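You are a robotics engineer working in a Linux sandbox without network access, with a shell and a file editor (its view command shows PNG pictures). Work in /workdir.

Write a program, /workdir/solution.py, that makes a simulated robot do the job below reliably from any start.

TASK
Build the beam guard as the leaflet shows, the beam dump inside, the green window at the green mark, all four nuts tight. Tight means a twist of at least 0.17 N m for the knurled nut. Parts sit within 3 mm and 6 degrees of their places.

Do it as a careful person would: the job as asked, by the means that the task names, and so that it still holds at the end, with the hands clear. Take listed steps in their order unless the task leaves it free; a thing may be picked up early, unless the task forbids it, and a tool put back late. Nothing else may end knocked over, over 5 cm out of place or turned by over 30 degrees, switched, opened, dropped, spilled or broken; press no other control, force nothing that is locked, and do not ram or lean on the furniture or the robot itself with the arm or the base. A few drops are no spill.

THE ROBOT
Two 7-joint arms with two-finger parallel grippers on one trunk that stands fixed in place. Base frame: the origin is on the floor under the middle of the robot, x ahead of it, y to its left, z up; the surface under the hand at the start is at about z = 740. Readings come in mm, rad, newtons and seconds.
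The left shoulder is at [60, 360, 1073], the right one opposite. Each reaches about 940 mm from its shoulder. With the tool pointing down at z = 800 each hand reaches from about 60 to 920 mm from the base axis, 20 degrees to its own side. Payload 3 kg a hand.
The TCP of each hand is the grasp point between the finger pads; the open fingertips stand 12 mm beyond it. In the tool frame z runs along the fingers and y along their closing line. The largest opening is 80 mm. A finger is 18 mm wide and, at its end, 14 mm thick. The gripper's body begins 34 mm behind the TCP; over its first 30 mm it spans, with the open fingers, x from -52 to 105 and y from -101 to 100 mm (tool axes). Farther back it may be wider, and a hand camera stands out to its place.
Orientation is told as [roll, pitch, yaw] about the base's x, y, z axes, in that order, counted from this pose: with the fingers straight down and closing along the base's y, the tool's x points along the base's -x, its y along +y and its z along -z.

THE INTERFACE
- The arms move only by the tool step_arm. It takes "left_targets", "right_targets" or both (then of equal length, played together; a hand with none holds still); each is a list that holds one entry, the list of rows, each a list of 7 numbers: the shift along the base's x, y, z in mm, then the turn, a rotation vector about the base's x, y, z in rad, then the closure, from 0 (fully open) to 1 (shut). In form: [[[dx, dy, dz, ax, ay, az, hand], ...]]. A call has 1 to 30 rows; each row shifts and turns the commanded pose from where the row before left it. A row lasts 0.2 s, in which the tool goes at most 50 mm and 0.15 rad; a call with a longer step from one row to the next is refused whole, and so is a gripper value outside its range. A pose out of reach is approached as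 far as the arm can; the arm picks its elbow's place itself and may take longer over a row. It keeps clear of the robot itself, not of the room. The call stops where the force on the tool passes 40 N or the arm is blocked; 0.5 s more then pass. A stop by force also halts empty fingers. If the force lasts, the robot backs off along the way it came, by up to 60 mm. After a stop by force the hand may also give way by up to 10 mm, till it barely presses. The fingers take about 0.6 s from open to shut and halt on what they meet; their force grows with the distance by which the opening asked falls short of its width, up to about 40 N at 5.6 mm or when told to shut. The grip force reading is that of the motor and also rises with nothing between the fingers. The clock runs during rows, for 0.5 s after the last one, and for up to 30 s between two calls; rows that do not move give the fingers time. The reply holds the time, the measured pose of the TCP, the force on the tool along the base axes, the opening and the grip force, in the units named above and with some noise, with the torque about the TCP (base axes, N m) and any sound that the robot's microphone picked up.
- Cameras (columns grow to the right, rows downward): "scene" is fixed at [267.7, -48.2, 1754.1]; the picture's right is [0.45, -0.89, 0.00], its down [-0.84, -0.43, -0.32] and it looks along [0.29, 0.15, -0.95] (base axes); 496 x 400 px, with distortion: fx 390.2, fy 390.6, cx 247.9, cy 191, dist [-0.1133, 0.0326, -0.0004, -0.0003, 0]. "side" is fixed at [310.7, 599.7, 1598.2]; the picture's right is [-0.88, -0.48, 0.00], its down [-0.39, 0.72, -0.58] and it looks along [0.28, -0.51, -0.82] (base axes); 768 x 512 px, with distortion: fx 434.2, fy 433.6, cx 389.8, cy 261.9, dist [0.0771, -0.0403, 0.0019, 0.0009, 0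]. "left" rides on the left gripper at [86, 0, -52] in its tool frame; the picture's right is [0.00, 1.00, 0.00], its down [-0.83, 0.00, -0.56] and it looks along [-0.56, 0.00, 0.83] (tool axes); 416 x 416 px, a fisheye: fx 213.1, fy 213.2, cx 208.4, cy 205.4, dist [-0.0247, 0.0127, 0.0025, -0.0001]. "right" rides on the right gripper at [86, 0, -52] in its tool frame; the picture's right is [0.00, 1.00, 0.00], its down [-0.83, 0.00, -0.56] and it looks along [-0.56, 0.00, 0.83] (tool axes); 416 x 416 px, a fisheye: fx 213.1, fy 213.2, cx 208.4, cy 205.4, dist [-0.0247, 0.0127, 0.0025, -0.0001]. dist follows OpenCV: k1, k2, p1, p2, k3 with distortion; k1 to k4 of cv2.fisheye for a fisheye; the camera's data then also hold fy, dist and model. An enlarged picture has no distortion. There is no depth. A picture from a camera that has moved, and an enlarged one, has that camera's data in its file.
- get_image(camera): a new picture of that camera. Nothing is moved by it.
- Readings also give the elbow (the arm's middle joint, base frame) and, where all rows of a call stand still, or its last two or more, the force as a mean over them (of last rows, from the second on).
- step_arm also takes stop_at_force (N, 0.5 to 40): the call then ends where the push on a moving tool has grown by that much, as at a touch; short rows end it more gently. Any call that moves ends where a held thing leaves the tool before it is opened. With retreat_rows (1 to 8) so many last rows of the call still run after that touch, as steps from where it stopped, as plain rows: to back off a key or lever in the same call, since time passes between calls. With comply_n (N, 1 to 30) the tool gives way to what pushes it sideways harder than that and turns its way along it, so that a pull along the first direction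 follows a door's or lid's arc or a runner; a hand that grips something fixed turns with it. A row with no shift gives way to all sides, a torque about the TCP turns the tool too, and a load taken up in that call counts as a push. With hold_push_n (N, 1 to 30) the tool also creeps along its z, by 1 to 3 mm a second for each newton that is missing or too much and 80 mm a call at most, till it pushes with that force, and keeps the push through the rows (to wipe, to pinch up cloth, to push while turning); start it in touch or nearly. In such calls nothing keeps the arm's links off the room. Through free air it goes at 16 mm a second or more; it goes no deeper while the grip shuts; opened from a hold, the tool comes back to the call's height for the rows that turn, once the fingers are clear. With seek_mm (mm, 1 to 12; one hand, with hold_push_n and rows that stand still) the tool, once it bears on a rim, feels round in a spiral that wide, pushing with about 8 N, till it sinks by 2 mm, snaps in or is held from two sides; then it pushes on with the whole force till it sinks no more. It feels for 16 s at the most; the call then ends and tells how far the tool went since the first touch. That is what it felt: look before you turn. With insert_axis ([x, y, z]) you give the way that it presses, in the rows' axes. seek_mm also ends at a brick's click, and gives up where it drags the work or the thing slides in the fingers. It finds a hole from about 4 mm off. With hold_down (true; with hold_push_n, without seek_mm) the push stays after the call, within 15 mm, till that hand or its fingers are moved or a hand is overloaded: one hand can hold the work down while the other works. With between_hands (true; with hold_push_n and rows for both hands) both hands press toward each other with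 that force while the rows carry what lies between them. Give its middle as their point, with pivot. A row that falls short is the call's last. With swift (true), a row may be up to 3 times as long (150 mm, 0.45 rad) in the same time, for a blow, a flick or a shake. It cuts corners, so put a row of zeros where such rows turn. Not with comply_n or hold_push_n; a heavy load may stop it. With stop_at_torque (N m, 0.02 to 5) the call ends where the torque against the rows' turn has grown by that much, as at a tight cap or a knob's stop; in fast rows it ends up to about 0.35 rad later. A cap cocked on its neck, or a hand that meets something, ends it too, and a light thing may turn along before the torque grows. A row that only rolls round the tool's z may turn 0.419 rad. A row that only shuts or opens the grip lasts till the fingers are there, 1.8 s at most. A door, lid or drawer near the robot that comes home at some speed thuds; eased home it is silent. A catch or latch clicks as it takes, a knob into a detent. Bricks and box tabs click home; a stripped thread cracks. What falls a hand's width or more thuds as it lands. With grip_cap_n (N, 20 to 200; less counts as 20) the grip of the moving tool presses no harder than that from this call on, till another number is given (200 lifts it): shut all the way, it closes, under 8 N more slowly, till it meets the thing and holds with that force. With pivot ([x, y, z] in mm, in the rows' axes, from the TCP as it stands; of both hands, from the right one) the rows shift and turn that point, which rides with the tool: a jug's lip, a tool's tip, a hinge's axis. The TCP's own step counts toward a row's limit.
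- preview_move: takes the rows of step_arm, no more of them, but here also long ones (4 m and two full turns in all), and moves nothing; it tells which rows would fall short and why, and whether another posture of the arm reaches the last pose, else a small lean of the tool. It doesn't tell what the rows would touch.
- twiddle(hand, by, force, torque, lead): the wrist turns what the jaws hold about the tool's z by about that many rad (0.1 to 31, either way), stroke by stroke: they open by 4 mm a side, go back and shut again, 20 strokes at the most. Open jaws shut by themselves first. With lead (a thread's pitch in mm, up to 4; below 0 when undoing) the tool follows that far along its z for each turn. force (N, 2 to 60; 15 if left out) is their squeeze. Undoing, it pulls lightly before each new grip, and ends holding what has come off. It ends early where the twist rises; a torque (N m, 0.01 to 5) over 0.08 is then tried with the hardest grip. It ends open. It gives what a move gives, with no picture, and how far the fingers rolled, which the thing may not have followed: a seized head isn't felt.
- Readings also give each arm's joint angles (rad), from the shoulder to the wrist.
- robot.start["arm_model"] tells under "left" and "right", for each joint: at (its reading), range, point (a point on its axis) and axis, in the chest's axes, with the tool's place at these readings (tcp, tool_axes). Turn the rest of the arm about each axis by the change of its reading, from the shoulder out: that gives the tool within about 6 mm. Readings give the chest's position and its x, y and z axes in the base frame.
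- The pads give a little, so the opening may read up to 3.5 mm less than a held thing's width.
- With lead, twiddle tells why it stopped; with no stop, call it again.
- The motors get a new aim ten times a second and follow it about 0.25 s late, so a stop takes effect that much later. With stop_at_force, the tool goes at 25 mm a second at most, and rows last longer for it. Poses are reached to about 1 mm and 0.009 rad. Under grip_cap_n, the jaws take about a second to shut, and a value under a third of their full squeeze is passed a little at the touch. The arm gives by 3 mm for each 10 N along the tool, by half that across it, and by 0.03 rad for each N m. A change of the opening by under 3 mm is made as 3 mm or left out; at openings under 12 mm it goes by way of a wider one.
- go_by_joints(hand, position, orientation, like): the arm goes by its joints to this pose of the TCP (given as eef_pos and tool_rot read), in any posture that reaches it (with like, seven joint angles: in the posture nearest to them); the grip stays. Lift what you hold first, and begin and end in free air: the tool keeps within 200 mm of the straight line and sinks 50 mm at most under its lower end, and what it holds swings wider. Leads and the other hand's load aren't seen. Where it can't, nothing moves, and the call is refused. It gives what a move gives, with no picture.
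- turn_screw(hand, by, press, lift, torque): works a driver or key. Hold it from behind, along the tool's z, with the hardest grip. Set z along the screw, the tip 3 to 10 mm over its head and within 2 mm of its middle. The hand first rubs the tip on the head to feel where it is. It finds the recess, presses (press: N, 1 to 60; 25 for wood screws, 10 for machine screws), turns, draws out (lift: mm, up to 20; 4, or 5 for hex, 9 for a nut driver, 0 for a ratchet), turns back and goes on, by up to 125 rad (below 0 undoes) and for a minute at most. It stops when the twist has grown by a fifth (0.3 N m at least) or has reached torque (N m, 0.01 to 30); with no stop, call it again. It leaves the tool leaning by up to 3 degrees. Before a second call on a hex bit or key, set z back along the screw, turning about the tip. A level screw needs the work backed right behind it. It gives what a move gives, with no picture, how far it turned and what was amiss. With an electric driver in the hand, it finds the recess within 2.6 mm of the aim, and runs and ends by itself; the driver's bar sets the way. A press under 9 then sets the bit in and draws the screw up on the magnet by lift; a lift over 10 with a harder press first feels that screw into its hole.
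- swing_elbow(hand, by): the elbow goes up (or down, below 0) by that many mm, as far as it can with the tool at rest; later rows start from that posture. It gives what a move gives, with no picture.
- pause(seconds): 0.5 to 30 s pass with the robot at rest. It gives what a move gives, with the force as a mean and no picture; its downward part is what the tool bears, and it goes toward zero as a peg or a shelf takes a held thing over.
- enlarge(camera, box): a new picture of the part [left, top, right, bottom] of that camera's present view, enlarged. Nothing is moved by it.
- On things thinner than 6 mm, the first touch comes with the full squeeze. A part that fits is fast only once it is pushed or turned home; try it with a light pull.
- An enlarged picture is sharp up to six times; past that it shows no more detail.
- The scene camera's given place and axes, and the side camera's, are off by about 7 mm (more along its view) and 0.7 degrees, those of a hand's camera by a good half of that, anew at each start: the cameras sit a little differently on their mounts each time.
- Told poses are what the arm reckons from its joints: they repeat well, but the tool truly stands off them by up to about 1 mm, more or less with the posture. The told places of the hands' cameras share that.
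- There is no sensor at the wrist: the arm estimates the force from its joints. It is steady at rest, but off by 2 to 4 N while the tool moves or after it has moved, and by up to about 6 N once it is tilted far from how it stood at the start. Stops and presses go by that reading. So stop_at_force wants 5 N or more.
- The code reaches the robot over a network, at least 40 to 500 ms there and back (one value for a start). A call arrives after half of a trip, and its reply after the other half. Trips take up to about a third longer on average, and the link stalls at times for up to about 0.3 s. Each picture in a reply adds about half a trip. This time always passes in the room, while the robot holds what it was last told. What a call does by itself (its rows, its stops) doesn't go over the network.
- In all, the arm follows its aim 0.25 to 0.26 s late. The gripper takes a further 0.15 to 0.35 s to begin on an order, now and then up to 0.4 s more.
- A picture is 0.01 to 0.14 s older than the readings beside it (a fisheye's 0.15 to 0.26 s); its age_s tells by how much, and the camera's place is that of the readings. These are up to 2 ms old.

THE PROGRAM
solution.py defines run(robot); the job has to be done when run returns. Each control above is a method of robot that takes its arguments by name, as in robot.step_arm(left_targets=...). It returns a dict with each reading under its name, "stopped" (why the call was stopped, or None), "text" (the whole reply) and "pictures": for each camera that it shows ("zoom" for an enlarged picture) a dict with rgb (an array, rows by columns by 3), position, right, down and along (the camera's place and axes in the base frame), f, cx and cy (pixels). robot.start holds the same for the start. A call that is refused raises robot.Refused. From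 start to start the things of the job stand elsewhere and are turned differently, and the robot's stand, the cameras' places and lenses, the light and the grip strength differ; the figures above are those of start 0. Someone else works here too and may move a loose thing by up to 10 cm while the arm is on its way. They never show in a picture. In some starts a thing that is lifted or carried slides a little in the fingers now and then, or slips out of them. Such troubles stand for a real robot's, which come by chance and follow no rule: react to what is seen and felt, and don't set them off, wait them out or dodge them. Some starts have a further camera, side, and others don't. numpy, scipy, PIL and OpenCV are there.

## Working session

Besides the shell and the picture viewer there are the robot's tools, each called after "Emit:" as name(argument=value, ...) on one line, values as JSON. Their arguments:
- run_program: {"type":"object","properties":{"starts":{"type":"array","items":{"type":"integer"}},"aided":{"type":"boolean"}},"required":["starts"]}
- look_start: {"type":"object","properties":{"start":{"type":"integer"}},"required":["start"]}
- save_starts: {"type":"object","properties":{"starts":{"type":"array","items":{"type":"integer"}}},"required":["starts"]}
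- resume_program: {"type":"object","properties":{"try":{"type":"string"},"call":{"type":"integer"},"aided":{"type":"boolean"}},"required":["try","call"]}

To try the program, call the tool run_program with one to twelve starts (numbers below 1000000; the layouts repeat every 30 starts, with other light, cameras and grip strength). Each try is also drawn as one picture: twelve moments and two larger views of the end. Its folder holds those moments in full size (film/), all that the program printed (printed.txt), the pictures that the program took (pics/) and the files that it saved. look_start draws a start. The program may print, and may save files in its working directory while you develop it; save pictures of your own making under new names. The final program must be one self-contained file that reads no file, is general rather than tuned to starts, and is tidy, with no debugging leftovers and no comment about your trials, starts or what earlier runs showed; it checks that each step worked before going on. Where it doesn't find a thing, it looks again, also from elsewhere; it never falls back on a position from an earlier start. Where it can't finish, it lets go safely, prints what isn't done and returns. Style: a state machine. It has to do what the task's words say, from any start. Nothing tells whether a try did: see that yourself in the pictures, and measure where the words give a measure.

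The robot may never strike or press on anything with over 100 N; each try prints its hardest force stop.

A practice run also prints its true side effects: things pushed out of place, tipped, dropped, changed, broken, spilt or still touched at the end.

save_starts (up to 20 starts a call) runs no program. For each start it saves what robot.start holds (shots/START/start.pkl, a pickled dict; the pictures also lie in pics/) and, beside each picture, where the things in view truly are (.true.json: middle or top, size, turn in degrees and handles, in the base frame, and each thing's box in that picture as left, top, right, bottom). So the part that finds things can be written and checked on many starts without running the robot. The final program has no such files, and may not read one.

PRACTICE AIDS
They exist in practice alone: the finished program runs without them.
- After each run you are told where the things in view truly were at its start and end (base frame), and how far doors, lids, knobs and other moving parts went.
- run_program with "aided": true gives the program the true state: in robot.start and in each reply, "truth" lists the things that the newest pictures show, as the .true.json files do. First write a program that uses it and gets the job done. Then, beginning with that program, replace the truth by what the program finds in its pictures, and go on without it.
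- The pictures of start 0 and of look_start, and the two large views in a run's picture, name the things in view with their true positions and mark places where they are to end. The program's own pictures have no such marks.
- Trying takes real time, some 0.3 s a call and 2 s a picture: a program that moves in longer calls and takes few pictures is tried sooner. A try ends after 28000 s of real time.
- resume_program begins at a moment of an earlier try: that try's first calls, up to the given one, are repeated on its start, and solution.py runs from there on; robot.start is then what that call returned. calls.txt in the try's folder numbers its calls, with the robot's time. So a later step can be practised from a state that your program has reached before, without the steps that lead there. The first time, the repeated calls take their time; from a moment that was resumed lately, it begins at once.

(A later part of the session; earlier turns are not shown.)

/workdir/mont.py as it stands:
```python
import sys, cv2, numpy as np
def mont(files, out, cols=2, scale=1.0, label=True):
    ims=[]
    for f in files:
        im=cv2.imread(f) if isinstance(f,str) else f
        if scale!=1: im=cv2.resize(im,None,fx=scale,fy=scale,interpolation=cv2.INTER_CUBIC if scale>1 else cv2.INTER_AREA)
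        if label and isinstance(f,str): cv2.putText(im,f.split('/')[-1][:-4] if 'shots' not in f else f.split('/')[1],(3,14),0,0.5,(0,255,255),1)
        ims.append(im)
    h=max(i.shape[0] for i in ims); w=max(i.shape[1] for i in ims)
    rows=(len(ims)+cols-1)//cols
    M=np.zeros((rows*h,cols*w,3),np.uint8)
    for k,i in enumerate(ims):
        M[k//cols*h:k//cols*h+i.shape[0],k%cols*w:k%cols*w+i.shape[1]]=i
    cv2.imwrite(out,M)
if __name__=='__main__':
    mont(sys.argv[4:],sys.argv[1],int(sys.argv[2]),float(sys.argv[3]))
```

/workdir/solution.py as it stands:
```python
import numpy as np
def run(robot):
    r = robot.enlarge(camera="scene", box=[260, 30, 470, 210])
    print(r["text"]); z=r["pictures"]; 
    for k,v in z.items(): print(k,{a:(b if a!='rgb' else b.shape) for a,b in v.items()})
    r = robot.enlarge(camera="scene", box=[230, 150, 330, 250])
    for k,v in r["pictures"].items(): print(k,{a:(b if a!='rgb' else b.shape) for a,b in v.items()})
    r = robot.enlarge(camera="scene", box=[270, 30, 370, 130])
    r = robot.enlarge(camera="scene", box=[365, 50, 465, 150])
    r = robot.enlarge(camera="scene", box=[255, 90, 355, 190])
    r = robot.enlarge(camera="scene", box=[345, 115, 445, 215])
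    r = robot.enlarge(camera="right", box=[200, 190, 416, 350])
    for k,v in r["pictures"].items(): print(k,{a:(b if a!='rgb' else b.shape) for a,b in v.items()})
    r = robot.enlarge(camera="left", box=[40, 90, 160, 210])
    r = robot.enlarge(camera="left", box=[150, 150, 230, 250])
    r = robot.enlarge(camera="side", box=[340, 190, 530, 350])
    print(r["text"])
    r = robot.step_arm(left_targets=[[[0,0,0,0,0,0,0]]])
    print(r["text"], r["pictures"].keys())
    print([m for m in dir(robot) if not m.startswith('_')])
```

View /workdir/tmp/a.png

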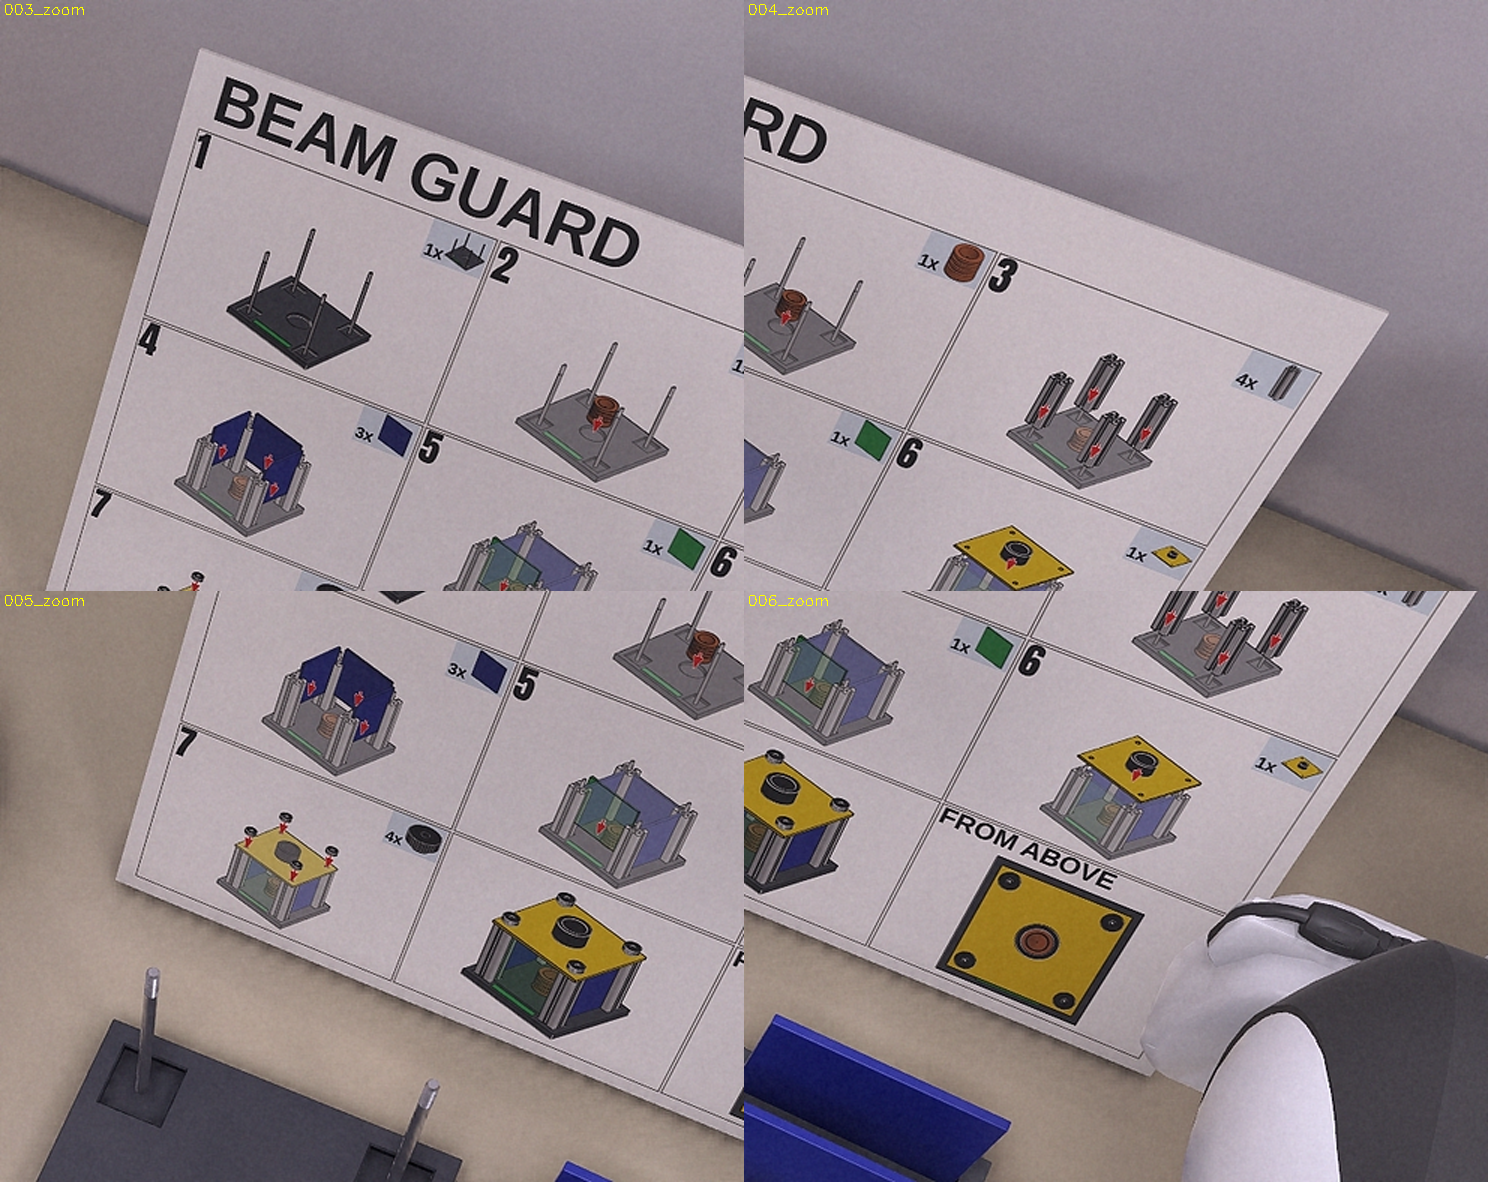

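View /workdir/tmp/b.png

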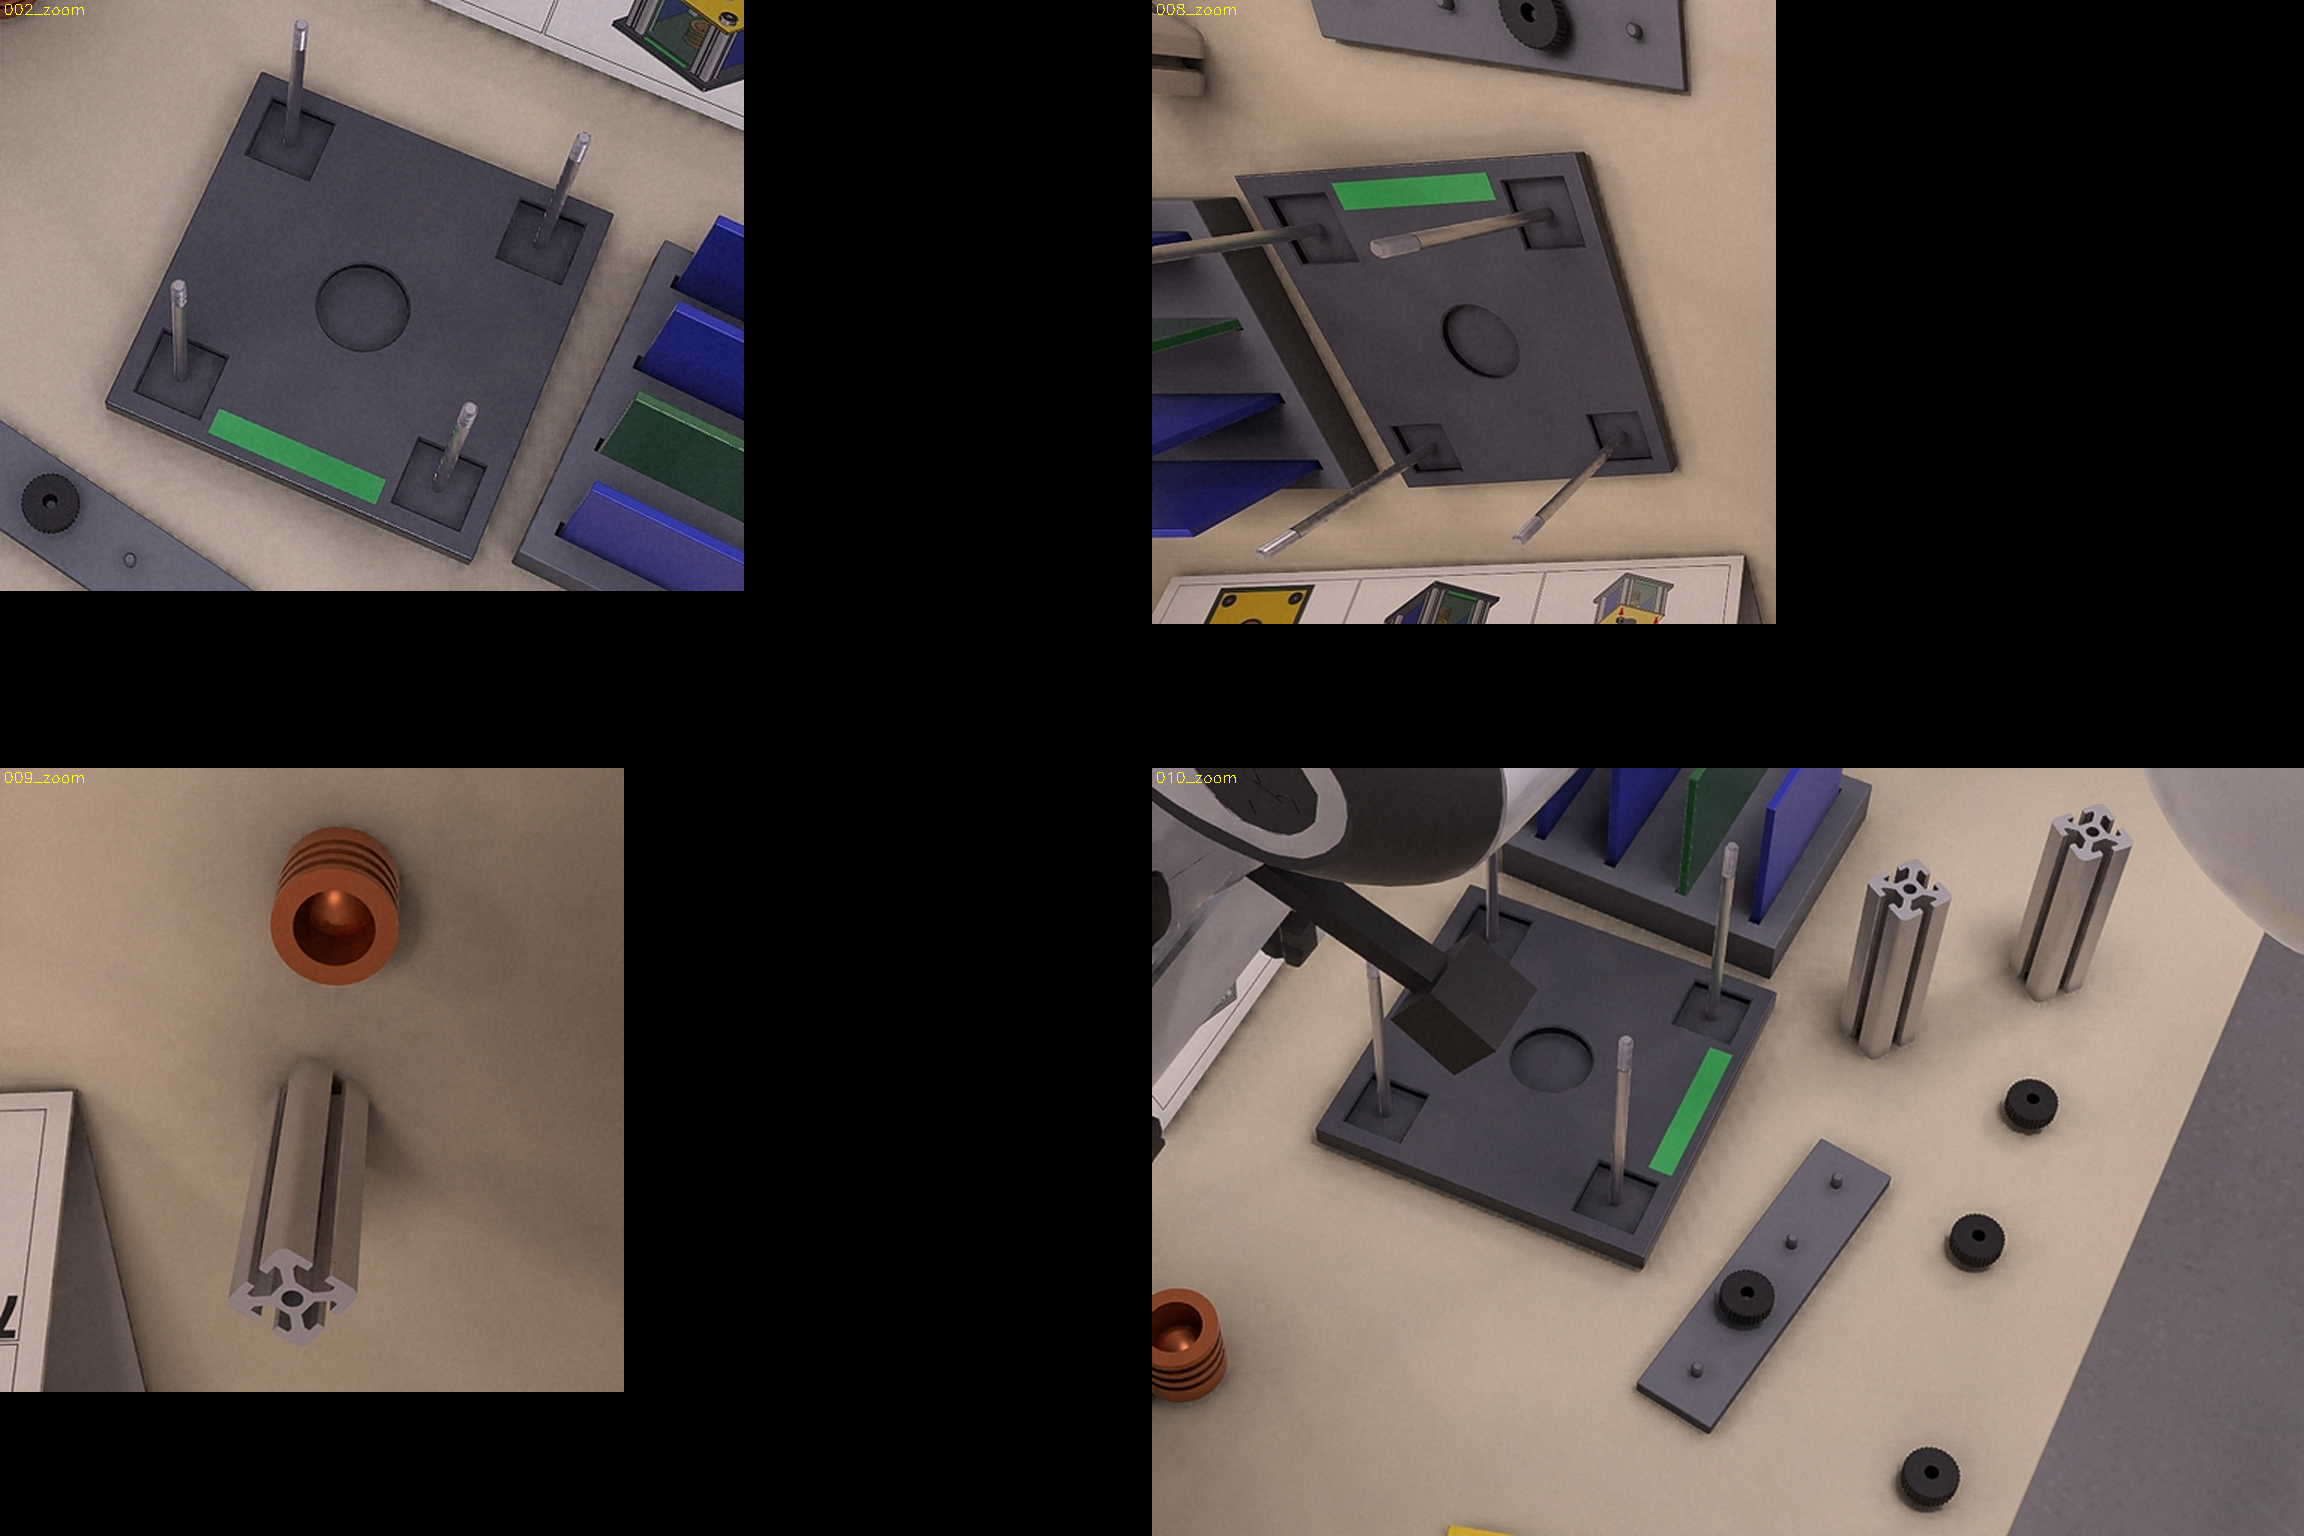

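```bash
cd /workdir; python3 mont.py tmp/a.png 4 1.0 $(for i in 1 2 3 4 5 7 8 9 11 12 15 17; do echo shots/$i/pics/000_scene.png; done); python3 -c "
import pickle,json,glob
import numpy as np, cv2
for s in range(20,30):
    d=pickle.load(open(f'shots/{s}/start.pkl','rb'))
    print('==',s,list(d['pictures']),d['left_eef_pos'],d['right_eef_pos'], d['pictures']['scene']['position'])
    seen={}
    for f in glob.glob(f'shots/{s}/pics/*.true.json'):
        for t in json.load(open(f))['things']:
            seen[(t['name'],tuple(t['centre']))]=t
    print('  ', '; '.join(f\"{k[0].split()[-1]} {[int(c) for c in k[1]]} {int(t['yaw'])}\" for k,t in sorted(seen.items())))
for s in range(30):
    seen={}
    for f in glob.glob(f'shots/{s}/pics/*.true.json'):
        for t in json.load(open(f))['things']:
            seen[(t['name'],tuple(t['centre']))]=t
    for t in seen.values():
        if t['tilt']!=0 or (t['name']=='knurled nut' and t['centre'][2] not in (747,755)) or (s==1 and 'rack' in t['name']) or 'leaf' in t['name']: print(s,t)
"
```

```text
== 20 ['scene', 'right', 'left', 'side'] [578.1, 252.1, 1089.2] [507.8, -230.2, 1086.7] [ 274.3  -15.2 1735.8]
   dump [739, 209, 758] -81; base [607, 22, 809] -88; panel [551, -159, 798] -97; panel [635, -169, 798] -97; panel [676, -174, 798] -97; roof [488, 285, 755] 70; nut [359, 21, 747] -179; nut [388, 75, 747] 163; nut [402, -60, 747] 93; nut [444, 72, 755] -90; window [593, -164, 798] -97; rack [614, -167, 753] -97; post [405, -226, 795] 96; post [488, -188, 795] 107; post [514, 148, 795] -79; post [703, -298, 795] 36
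== 21 ['scene', 'right', 'left', 'side'] [608.9, 144.7, 1072.8] [627.3, -299.8, 1048.8] [ 149.1  -95.4 1695.7]
   dump [605, 123, 758] 95; base [522, -42, 809] -86; panel [495, -245, 798] -89; panel [579, -244, 798] -89; panel [621, -243, 798] -89; roof [466, 170, 755] -84; nut [293, -47, 747] -38; nut [305, 127, 747] 20; nut [374, -58, 755] -92; nut [389, -165, 747] 118; window [537, -244, 798] -89; rack [558, -244, 753] -89; post [334, -303, 795] 102; post [420, -232, 795] 60; post [623, 238, 795] -117; post [724, -267, 795] 117
== 22 ['scene', 'right', 'left', 'side'] [488.4, 268.8, 1000.1] [572.5, -282.9, 1034.0] [ 268.9  -94.  1780.2]
   dump [516, 235, 758] 151; stop [517, -380, 767] 0; base [516, 0, 809] -83; panel [468, -244, 798] -81; panel [551, -231, 798] -81; panel [592, -225, 798] -81; roof [339, 223, 755] -11; nut [301, 34, 747] 13; nut [372, 45, 755] -85; nut [376, 4, 755] -85; nut [386, -128, 747] -107; window [509, -238, 798] -81; post [311, -109, 795] -36; post [331, -303, 795] 31; post [616, 338, 795] 139; post [653, -71, 795] 138
== 23 ['scene', 'right', 'left', 'side'] [555.5, 307.8, 1006.9] [502.9, -186.6, 997.5] [ 840.9  100.5 2063.2]
   dump [659, 149, 758] 80; base [550, -6, 809] -86; panel [515, -256, 798] -83; panel [598, -246, 798] -83; panel [640, -242, 798] -83; roof [477, 227, 755] 20; nut [342, -84, 747] -31; nut [343, 17, 747] 86; nut [353, -138, 747] 72; nut [412, -9, 755] -90; window [556, -251, 798] -83; rack [577, -249, 753] -83; post [456, -344, 795] 70; post [639, 244, 795] -129; post [677, 93, 795] 96; post [691, -57, 795] 139
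== 24 ['scene', 'right', 'left', 'side'] [515.0, 26.4, 1036.2] [527.8, -413.5, 1089.1] [ 229.  -193.8 1770.6]
   dump [623, 94, 758] -10; stop [517, -480, 767] 0; base [492, -112, 809] -89; panel [460, -290, 798] -94; panel [544, -296, 798] -94; panel [585, -299, 798] -94; roof [400, 153, 755] -129; nut [309, -119, 747] 157; nut [362, -59, 755] -90; nut [362, -17, 755] -90; nut [398, -283, 747] 110; window [502, -293, 798] -94; post [288, 0, 795] 108; post [314, -380, 795] -106; post [370, -385, 795] 123; post [557, 67, 795] -122
== 25 ['scene', 'right', 'left', 'side'] [519.8, 255.8, 994.2] [450.6, -263.2, 1073.2] [ 191.3   98.1 1668.5]
   dump [718, 54, 758] 33; base [560, -35, 809] -100; panel [565, -244, 798] -88; panel [649, -241, 798] -88; panel [691, -240, 798] -88; roof [604, 218, 755] 78; nut [333, -6, 747] 152; nut [365, 85, 747] 161; nut [391, 142, 747] -133; nut [444, -220, 747] 59; window [607, -242, 798] -88; tray [617, 400, 752] -90; post [421, -314, 795] -140; post [466, 181, 795] -151; post [498, -319, 795] 14; post [695, -57, 795] 169
== 26 ['scene', 'right', 'left', 'side'] [480.5, 68.6, 984.1] [603.6, -330.9, 1084.5] [ 463.9   58.8 1764.5]
   dump [648, 140, 758] -55; base [570, -76, 809] -1; panel [514, -255, 798] -103; panel [596, -274, 798] -103; panel [636, -284, 798] -103; roof [494, 162, 755] 138; nut [344, -119, 747] 128; nut [346, 120, 747] 164; nut [373, -200, 747] 109; nut [446, -69, 747] -22; window [555, -264, 798] -103; board [412, -80, 747] -90; post [361, -288, 795] -170; post [443, -290, 795] -52; post [570, -394, 795] -74; post [637, 211, 795] 1
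== 27 ['scene', 'right', 'left', 'side'] [533.1, 160.4, 1063.4] [475.4, -225.8, 1004.8] [ 147.3   53.3 1739.2]
   dump [709, 58, 758] -59; base [557, 20, 809] -90; panel [533, -210, 798] -100; panel [616, -224, 798] -100; panel [657, -231, 798] -100; roof [521, 263, 755] -9; nut [353, 47, 747] 39; nut [364, 185, 747] -65; nut [441, -109, 747] 65; nut [450, 137, 747] -2; window [575, -217, 798] -100; rack [595, -220, 753] -100; post [345, -91, 795] 58; post [393, -170, 795] 11; post [440, -307, 795] -127; post [692, 183, 795] 145
== 28 ['scene', 'right', 'left', 'side'] [499.4, 178.5, 983.8] [579.6, -383.1, 1026.7] [ 205.1 -193.1 1725.3]
   dump [543, 95, 758] -89; stop [517, -430, 767] 0; base [549, -42, 809] 86; panel [525, -246, 798] -84; panel [609, -237, 798] -84; panel [650, -233, 798] -84; roof [494, 219, 755] -178; nut [286, 131, 747] 169; nut [309, -34, 747] 58; nut [342, -140, 747] 65; nut [408, -69, 755] -88; window [567, -241, 798] -84; post [356, -283, 795] -98; post [399, -362, 795] 48; post [415, -271, 795] 76; post [621, 265, 795] 141
== 29 ['scene', 'right', 'left', 'side'] [525.3, 77.3, 982.1] [454.4, -283.5, 1073.3] [ 759.  -482.1 2046.1]
   dump [667, 69, 758] 105; base [611, -95, 809] -99; panel [577, -306, 798] -94; panel [661, -312, 798] -94; panel [703, -315, 798] -94; roof [524, 126, 755] -1; nut [391, -79, 747] 175; nut [394, 74, 747] -168; nut [458, -83, 755] -113; nut [473, -238, 747] 136; window [619, -309, 798] -94; board [459, -84, 747] -87; post [444, -289, 795] -172; post [449, -370, 795] -142; post [618, -419, 795] -30; post [701, 130, 795] 56
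1 {'name': 'panel rack', 'centre': [569.0, -302.0, 753.0], 'size': [132.0, 160.0, 26.0], 'yaw': -89.0, 'tilt': 0, 'foot_top_z': [740.0, 766.0], 'box': [9, 49, 108, 156]}
2 {'name': 'knurled nut', 'centre': [426.0, 160.0, 751.0], 'size': [25.0, 25.0, 14.0], 'yaw': -168.0, 'tilt': 53, 'foot_top_z': [734.0, 767.0], 'box': [147, 81, 167, 100]}
7 {'name': 'knurled nut', 'centre': [370.0, -240.0, 756.0], 'size': [25.0, 25.0, 14.0], 'yaw': 177.0, 'tilt': 7, 'foot_top_z': [747.0, 765.0], 'box': [53, 118, 68, 134]}
9 {'name': 'knurled nut', 'centre': [363.0, 133.0, 750.0], 'size': [25.0, 25.0, 14.0], 'yaw': 3.0, 'tilt': 44, 'foot_top_z': [736.0, 765.0], 'box': [104, 62, 122, 77]}
9 {'name': 'guard leaflet', 'centre': [825.0, 45.0, 873.0], 'size': [420.0, 193.0, 265.0], 'yaw': -93.0, 'tilt': 0, 'foot_top_z': [740.0, 1005.0], 'box': [19, 220, 195, 358]}
11 {'name': 'knurled nut', 'centre': [402.0, -57.0, 752.0], 'size': [25.0, 25.0, 14.0], 'yaw': 91.0, 'tilt': 90, 'foot_top_z': [737.0, 767.0], 'box': [83, 61, 103, 77]}
17 {'name': 'knurled nut', 'centre': [410.0, -158.0, 750.0], 'size': [25.0, 25.0, 14.0], 'yaw': 55.0, 'tilt': 46, 'foot_top_z': [733.0, 768.0], 'box': [27, 45, 50, 70]}
```

View /workdir/tmp/a.png

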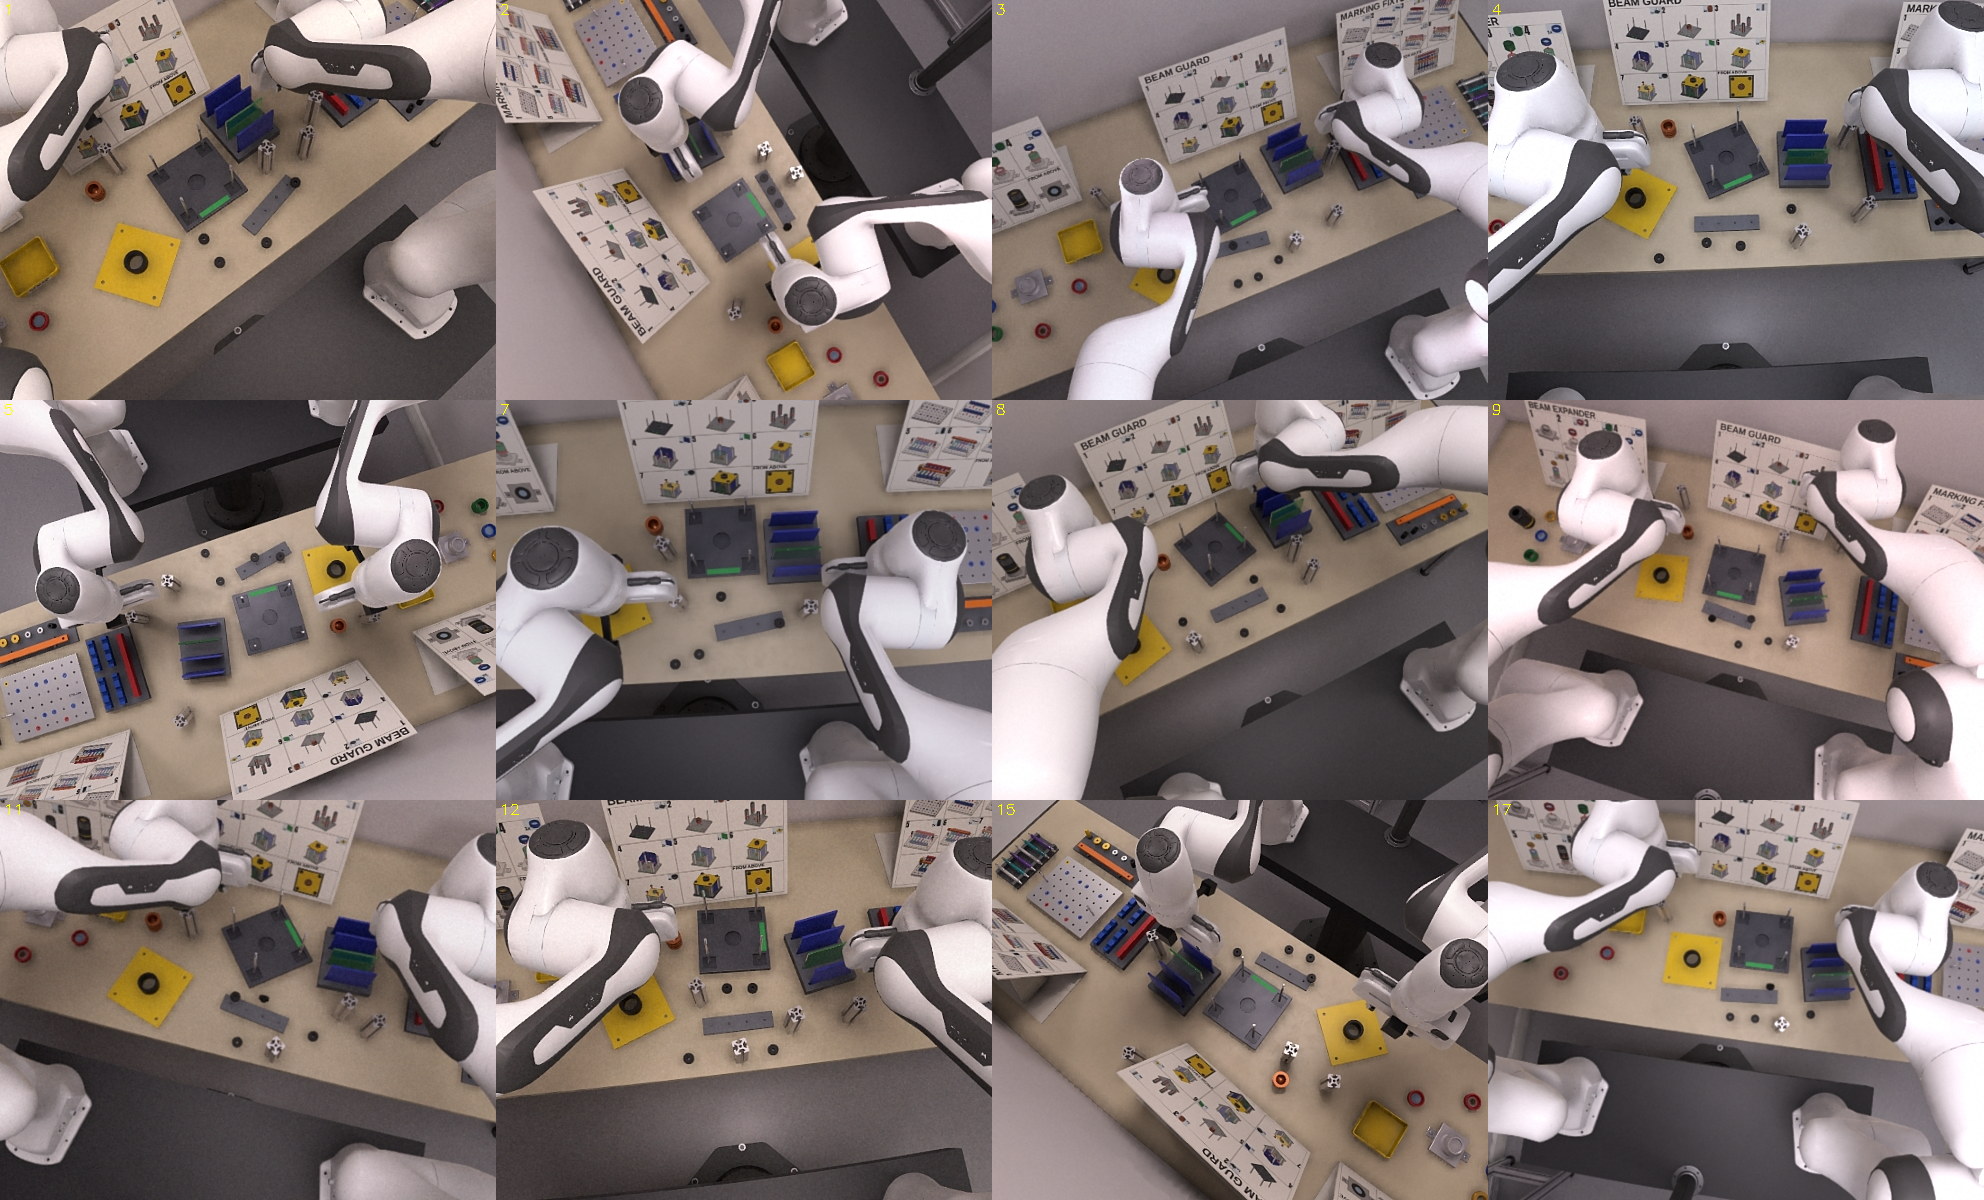

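```bash
cd /workdir; mkdir -p dev; cat > dev/base0.py <<'EOF'
import numpy as np, cv2, time, os, pickle
from scipy.spatial.transform import Rotation as Rot
DOWN=np.diag([-1.,1,-1])
def Rz(a): return Rot.from_euler('z',a).as_matrix()
def toolR(rpy): return Rot.from_euler('xyz',rpy).as_matrix()@DOWN
class Arm:
    def __init__(s,robot,side):
        s.r=robot; s.side=side; s.grip=0.0; s.upd(robot.start)
    def upd(s,d):
        if s.side+'_eef_pos' in d:
            s.p=np.array(d[s.side+'_eef_pos']); s.R=toolR(d[s.side+'_tool_rot']); s.d=d
            s.f=np.array(d[s.side+'_ft_force']); s.gap=d[s.side+'_finger_gap']
    def rows(s,rows,**k):
        d=s.r.step_arm(**{s.side+'_targets':[[list(map(float,r)) for r in rows]]},**k); s.upd(d); return d
    def go(s,p,R=None,step=40,grip=None,tail=0,**k):
        if R is None: R=s.R
        if grip is not None: s.grip=grip
        dp=np.array(p)-s.p; rv=Rot.from_matrix(R@s.R.T).as_rotvec()
        n=int(max(1,np.ceil(np.linalg.norm(dp)/step),np.ceil(np.linalg.norm(rv)/0.14)))
        return s.rows([[*(dp/n),*(rv/n),s.grip]]*n+[[0]*6+[s.grip]]*tail,**k)
    def err(s,p,R): return np.round(s.p-p,2), np.round(Rot.from_matrix(s.R@R.T).as_rotvec(),4)
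    def pix(s,P):
        C=s.p+s.R@[86,0,-52]; a=np.radians(34.3)
        Rc=s.R@np.array([[0,1,0],[-np.cos(a),0,-np.sin(a)],[-np.sin(a),0,np.cos(a)]]).T
        q=Rc.T@(np.array(P)-C); th=np.arctan2(np.hypot(q[0],q[1]),q[2]); r=213*th/np.hypot(q[0],q[1])
        return np.array([208+q[0]*r,206+q[1]*r])
    def zoom(s,P,half):
        u,v=s.pix(P)
        return s.r.enlarge(camera=s.side,box=[int(u-half),int(v-half),int(u+half),int(v+half)])
EOF
cat dev/base0.py > solution.py; cat >> solution.py <<'EOF'
def run(robot):
    print(os.getcwd(), os.listdir('.'))
    L=Arm(robot,'left'); Rr=Arm(robot,'right')
    print(robot.start.keys()); print(robot.start['truth'][0] if isinstance(robot.start['truth'],list) else robot.start['truth'])
    B=np.array([590,39,752.])
    Rr.go([500,-450,1080])
    for yaw,z in [(0,980),(np.pi/2,980),(-np.pi/2,980),(0,920)]:
        R=Rz(yaw)@DOWN
        p=np.array([590,39,z])-R@[40,0,0]
        t=time.time()
        d=L.go(p,R); print('go',d['time_s'],L.err(p,R),L.f, time.time()-t)
        d=L.rows([[0]*7]); print('zero',d['time_s'],L.err(p,R),L.f)
        d=L.go(p,R); print('go2',d['time_s'],L.err(p,R),L.f)
        d=L.go(p,R); print('go3',d['time_s'],L.err(p,R),L.f)
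        t=time.time()
        d=robot.get_image(camera='left'); print(d.keys(), time.time()-t)
        d=L.zoom(B,100 if z>950 else 120)
        for sx,sy in [(1,1),(-1,-1)]:
            d=L.zoom(B+Rz(np.radians(3))@[64*sx,64*sy,127],35)
        print({a:(b if a!='rgb' else b.shape) for a,b in d['pictures']['zoom'].items()})
    print(L.d['text'])
    robot.enlarge(camera='side',box=[300,100,560,330])
    robot.enlarge(camera='scene',box=[190,80,370,260])
    print(robot.preview_move(left_targets=[[[400,0,0,0,0,0,0]]]))
EOF
```

```text
(no output)
```

Emit:
run_program(starts=[0], aided=true)

```text
start 0: the program ran to its end; ended at 26 s after 36 calls; force stops 0; side effects: none; picture: runs/004_start0/film.png
truly, at the start (base frame, mm): guard base middle [590.0, 39.0, 809.0], turned -87.0 degrees; beam dump middle [663.0, 267.0, 758.0], turned -107.0 degrees; guard panel middle [660.0, -135.0, 798.0], turned -90.0 degrees; guard panel middle [534.0, -135.0, 798.0], turned -90.0 degrees; guard panel middle [618.0, -135.0, 798.0], turned -90.0 degrees; laser window middle [576.0, -135.0, 798.0], turned -90.0 degrees; slotted post middle [633.0, -252.0, 795.0], turned -58.0 degrees; slotted post middle [390.0, -141.0, 795.0], turned -40.0 degrees; slotted post middle [455.0, -65.0, 795.0], turned 148.0 degrees; slotted post middle [751.0, 254.0, 795.0], turned -40.0 degrees; guard roof middle [416.0, 331.0, 755.0], turned 18.0 degrees; knurled nut middle [337.0, 162.0, 747.0], turned -78.0 degrees; knurled nut middle [445.0, 121.0, 755.0], turned -97.0 degrees; knurled nut middle [363.0, 37.0, 747.0], turned 69.0 degrees; knurled nut middle [368.0, -51.0, 747.0], turned 153.0 degrees; end stop middle [567.0, -330.0, 767.0], turned 0.0 degrees
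truly, at the end (base frame, mm): guard base middle [590.0, 39.0, 809.0], turned -87.0 degrees; beam dump middle [663.0, 267.0, 758.0], turned -107.0 degrees; guard panel middle [660.0, -135.0, 798.0], turned -90.0 degrees; guard panel middle [534.0, -135.0, 798.0], turned -90.0 degrees; guard panel middle [618.0, -135.0, 798.0], turned -90.0 degrees; laser window middle [576.0, -135.0, 798.0], turned -90.0 degrees; slotted post middle [633.0, -252.0, 795.0], turned -58.0 degrees; slotted post middle [390.0, -141.0, 795.0], turned -40.0 degrees; slotted post middle [455.0, -65.0, 795.0], turned 148.0 degrees; slotted post middle [751.0, 254.0, 795.0], turned -40.0 degrees; guard roof middle [416.0, 331.0, 755.0], turned 18.0 degrees; knurled nut middle [337.0, 162.0, 747.0], turned -78.0 degrees; knurled nut middle [445.0, 121.0, 755.0], turned -97.0 degrees; knurled nut middle [363.0, 37.0, 747.0], turned 69.0 degrees; knurled nut middle [368.0, -51.0, 747.0], turned 153.0 degrees; guard leaflet middle [846.0, -41.0, 873.0], turned -88.0 degrees
 posture reaches the last pose from here)', 'left hand would fall short': 'row 1 (row 1: the arm is stretched; short by 232.0 mm and 0.0 rad; no clear posture reaches the last pose from here)', 'truth': [{'name': 'guard base', 'centre': [590.0, 39.0, 809.0], 'size': [176.0, 176.0, 139.0], 'yaw': -87.0, 'tilt': 0, 'foot_top_z': [740.0, 879.0]}, {'name': 'beam dump', 'centre': [663.0, 267.0, 758.0], 'size': [40.0, 40.0, 36.0], 'yaw': -107.0, 'tilt': 0, 'foot_top_z': [740.0, 776.0]}, {'name': 'guard panel', 'centre': [660.0, -135.0, 798.0], 'size': [106.0, 5.0, 104.0], 'yaw': -90.0, 'tilt': 0, 'foot_top_z': [746.0, 850.0]}, {'name': 'guard panel', 'centre': [534.0, -135.0, 798.0], 'size': [106.0, 5.0, 104.0], 'yaw': -90.0, 'tilt':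 0, 'foot_top_z': [746.0, 850.0]}, {'name': 'guard panel', 'centre': [618.0, -135.0, 798.0], 'size': [106.0, 5.0, 104.0], 'yaw': -90.0, 'tilt': 0, 'foot_top_z': [746.0, 850.0]}, {'name': 'laser window', 'centre': [576.0, -135.0, 798.0], 'size': [106.0, 5.0, 104.0], 'yaw': -90.0, 'tilt': 0, 'foot_top_z': [746.0, 850.0]}, {'name': 'slotted post', 'centre': [633.0, -252.0, 795.0], 'size': [30.0, 30.0, 110.0], 'yaw': -58.0, 'tilt': 0, 'foot_top_z': [740.0, 850.0]}, {'name': 'slotted post', 'centre': [390.0, -141.0, 795.0], 'size': [30.0, 30.0, 110.0], 'yaw': -40.0, 'tilt': 0, 'foot_top_z': [740.0, 850.0]}, {'name': 'slotted post', 'centre': [455.0, -65.0, 795.0], 'size': [30.0, 30.0, 110.0], 'yaw': 148.0, 'tilt': 0, 'foot_top_z': [740.0, 850.0]}, {'name': 'slotted post', 'centre': [751.0, 254.0, 795.0], 'size': [30.0, 30.0, 110.0], 'yaw': -40.0, 'tilt': 0, 'foot_top_z': [740.0, 850.0]}, {'name': 'guard roof', 'centre': [416.0, 331.0, 755.0], 'size': [158.0, 158.0, 31.0], 'yaw': 18.0, 'tilt': 0, 'foot_top_z': [740.0, 771.0]}, {'name': 'knurled nut', 'centre': [337.0, 162.0, 747.0], 'size': [25.0, 25.0, 14.0], 'yaw': -78.0, 'tilt': 0, 'foot_top_z': [740.0, 754.0]}, {'name': 'knurled nut', 'centre': [445.0, 121.0, 755.0], 'size': [25.0, 25.0, 14.0], 'yaw': -97.0, 'tilt': 0, 'foot_top_z': [748.0, 762.0]}, {'name': 'knurled nut', 'centre': [363.0, 37.0, 747.0], 'size': [25.0, 25.0, 14.0], 'yaw': 69.0, 'tilt': 0, 'foot_top_z': [740.0, 754.0]}, {'name': 'knurled nut', 'centre': [368.0, -51.0, 747.0], 'size': [25.0, 25.0, 14.0], 'yaw': 153.0, 'tilt': 0, 'foot_top_z': [740.0, 754.0]}, {'name': 'guard leaflet', 'centre': [846.0, -41.0, 873.0], 'size': [420.0, 193.0, 265.0], 'yaw': -88.0, 'tilt': 0, 'foot_top_z': [740.0, 1005.0]}], 'pictures': {}}
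```

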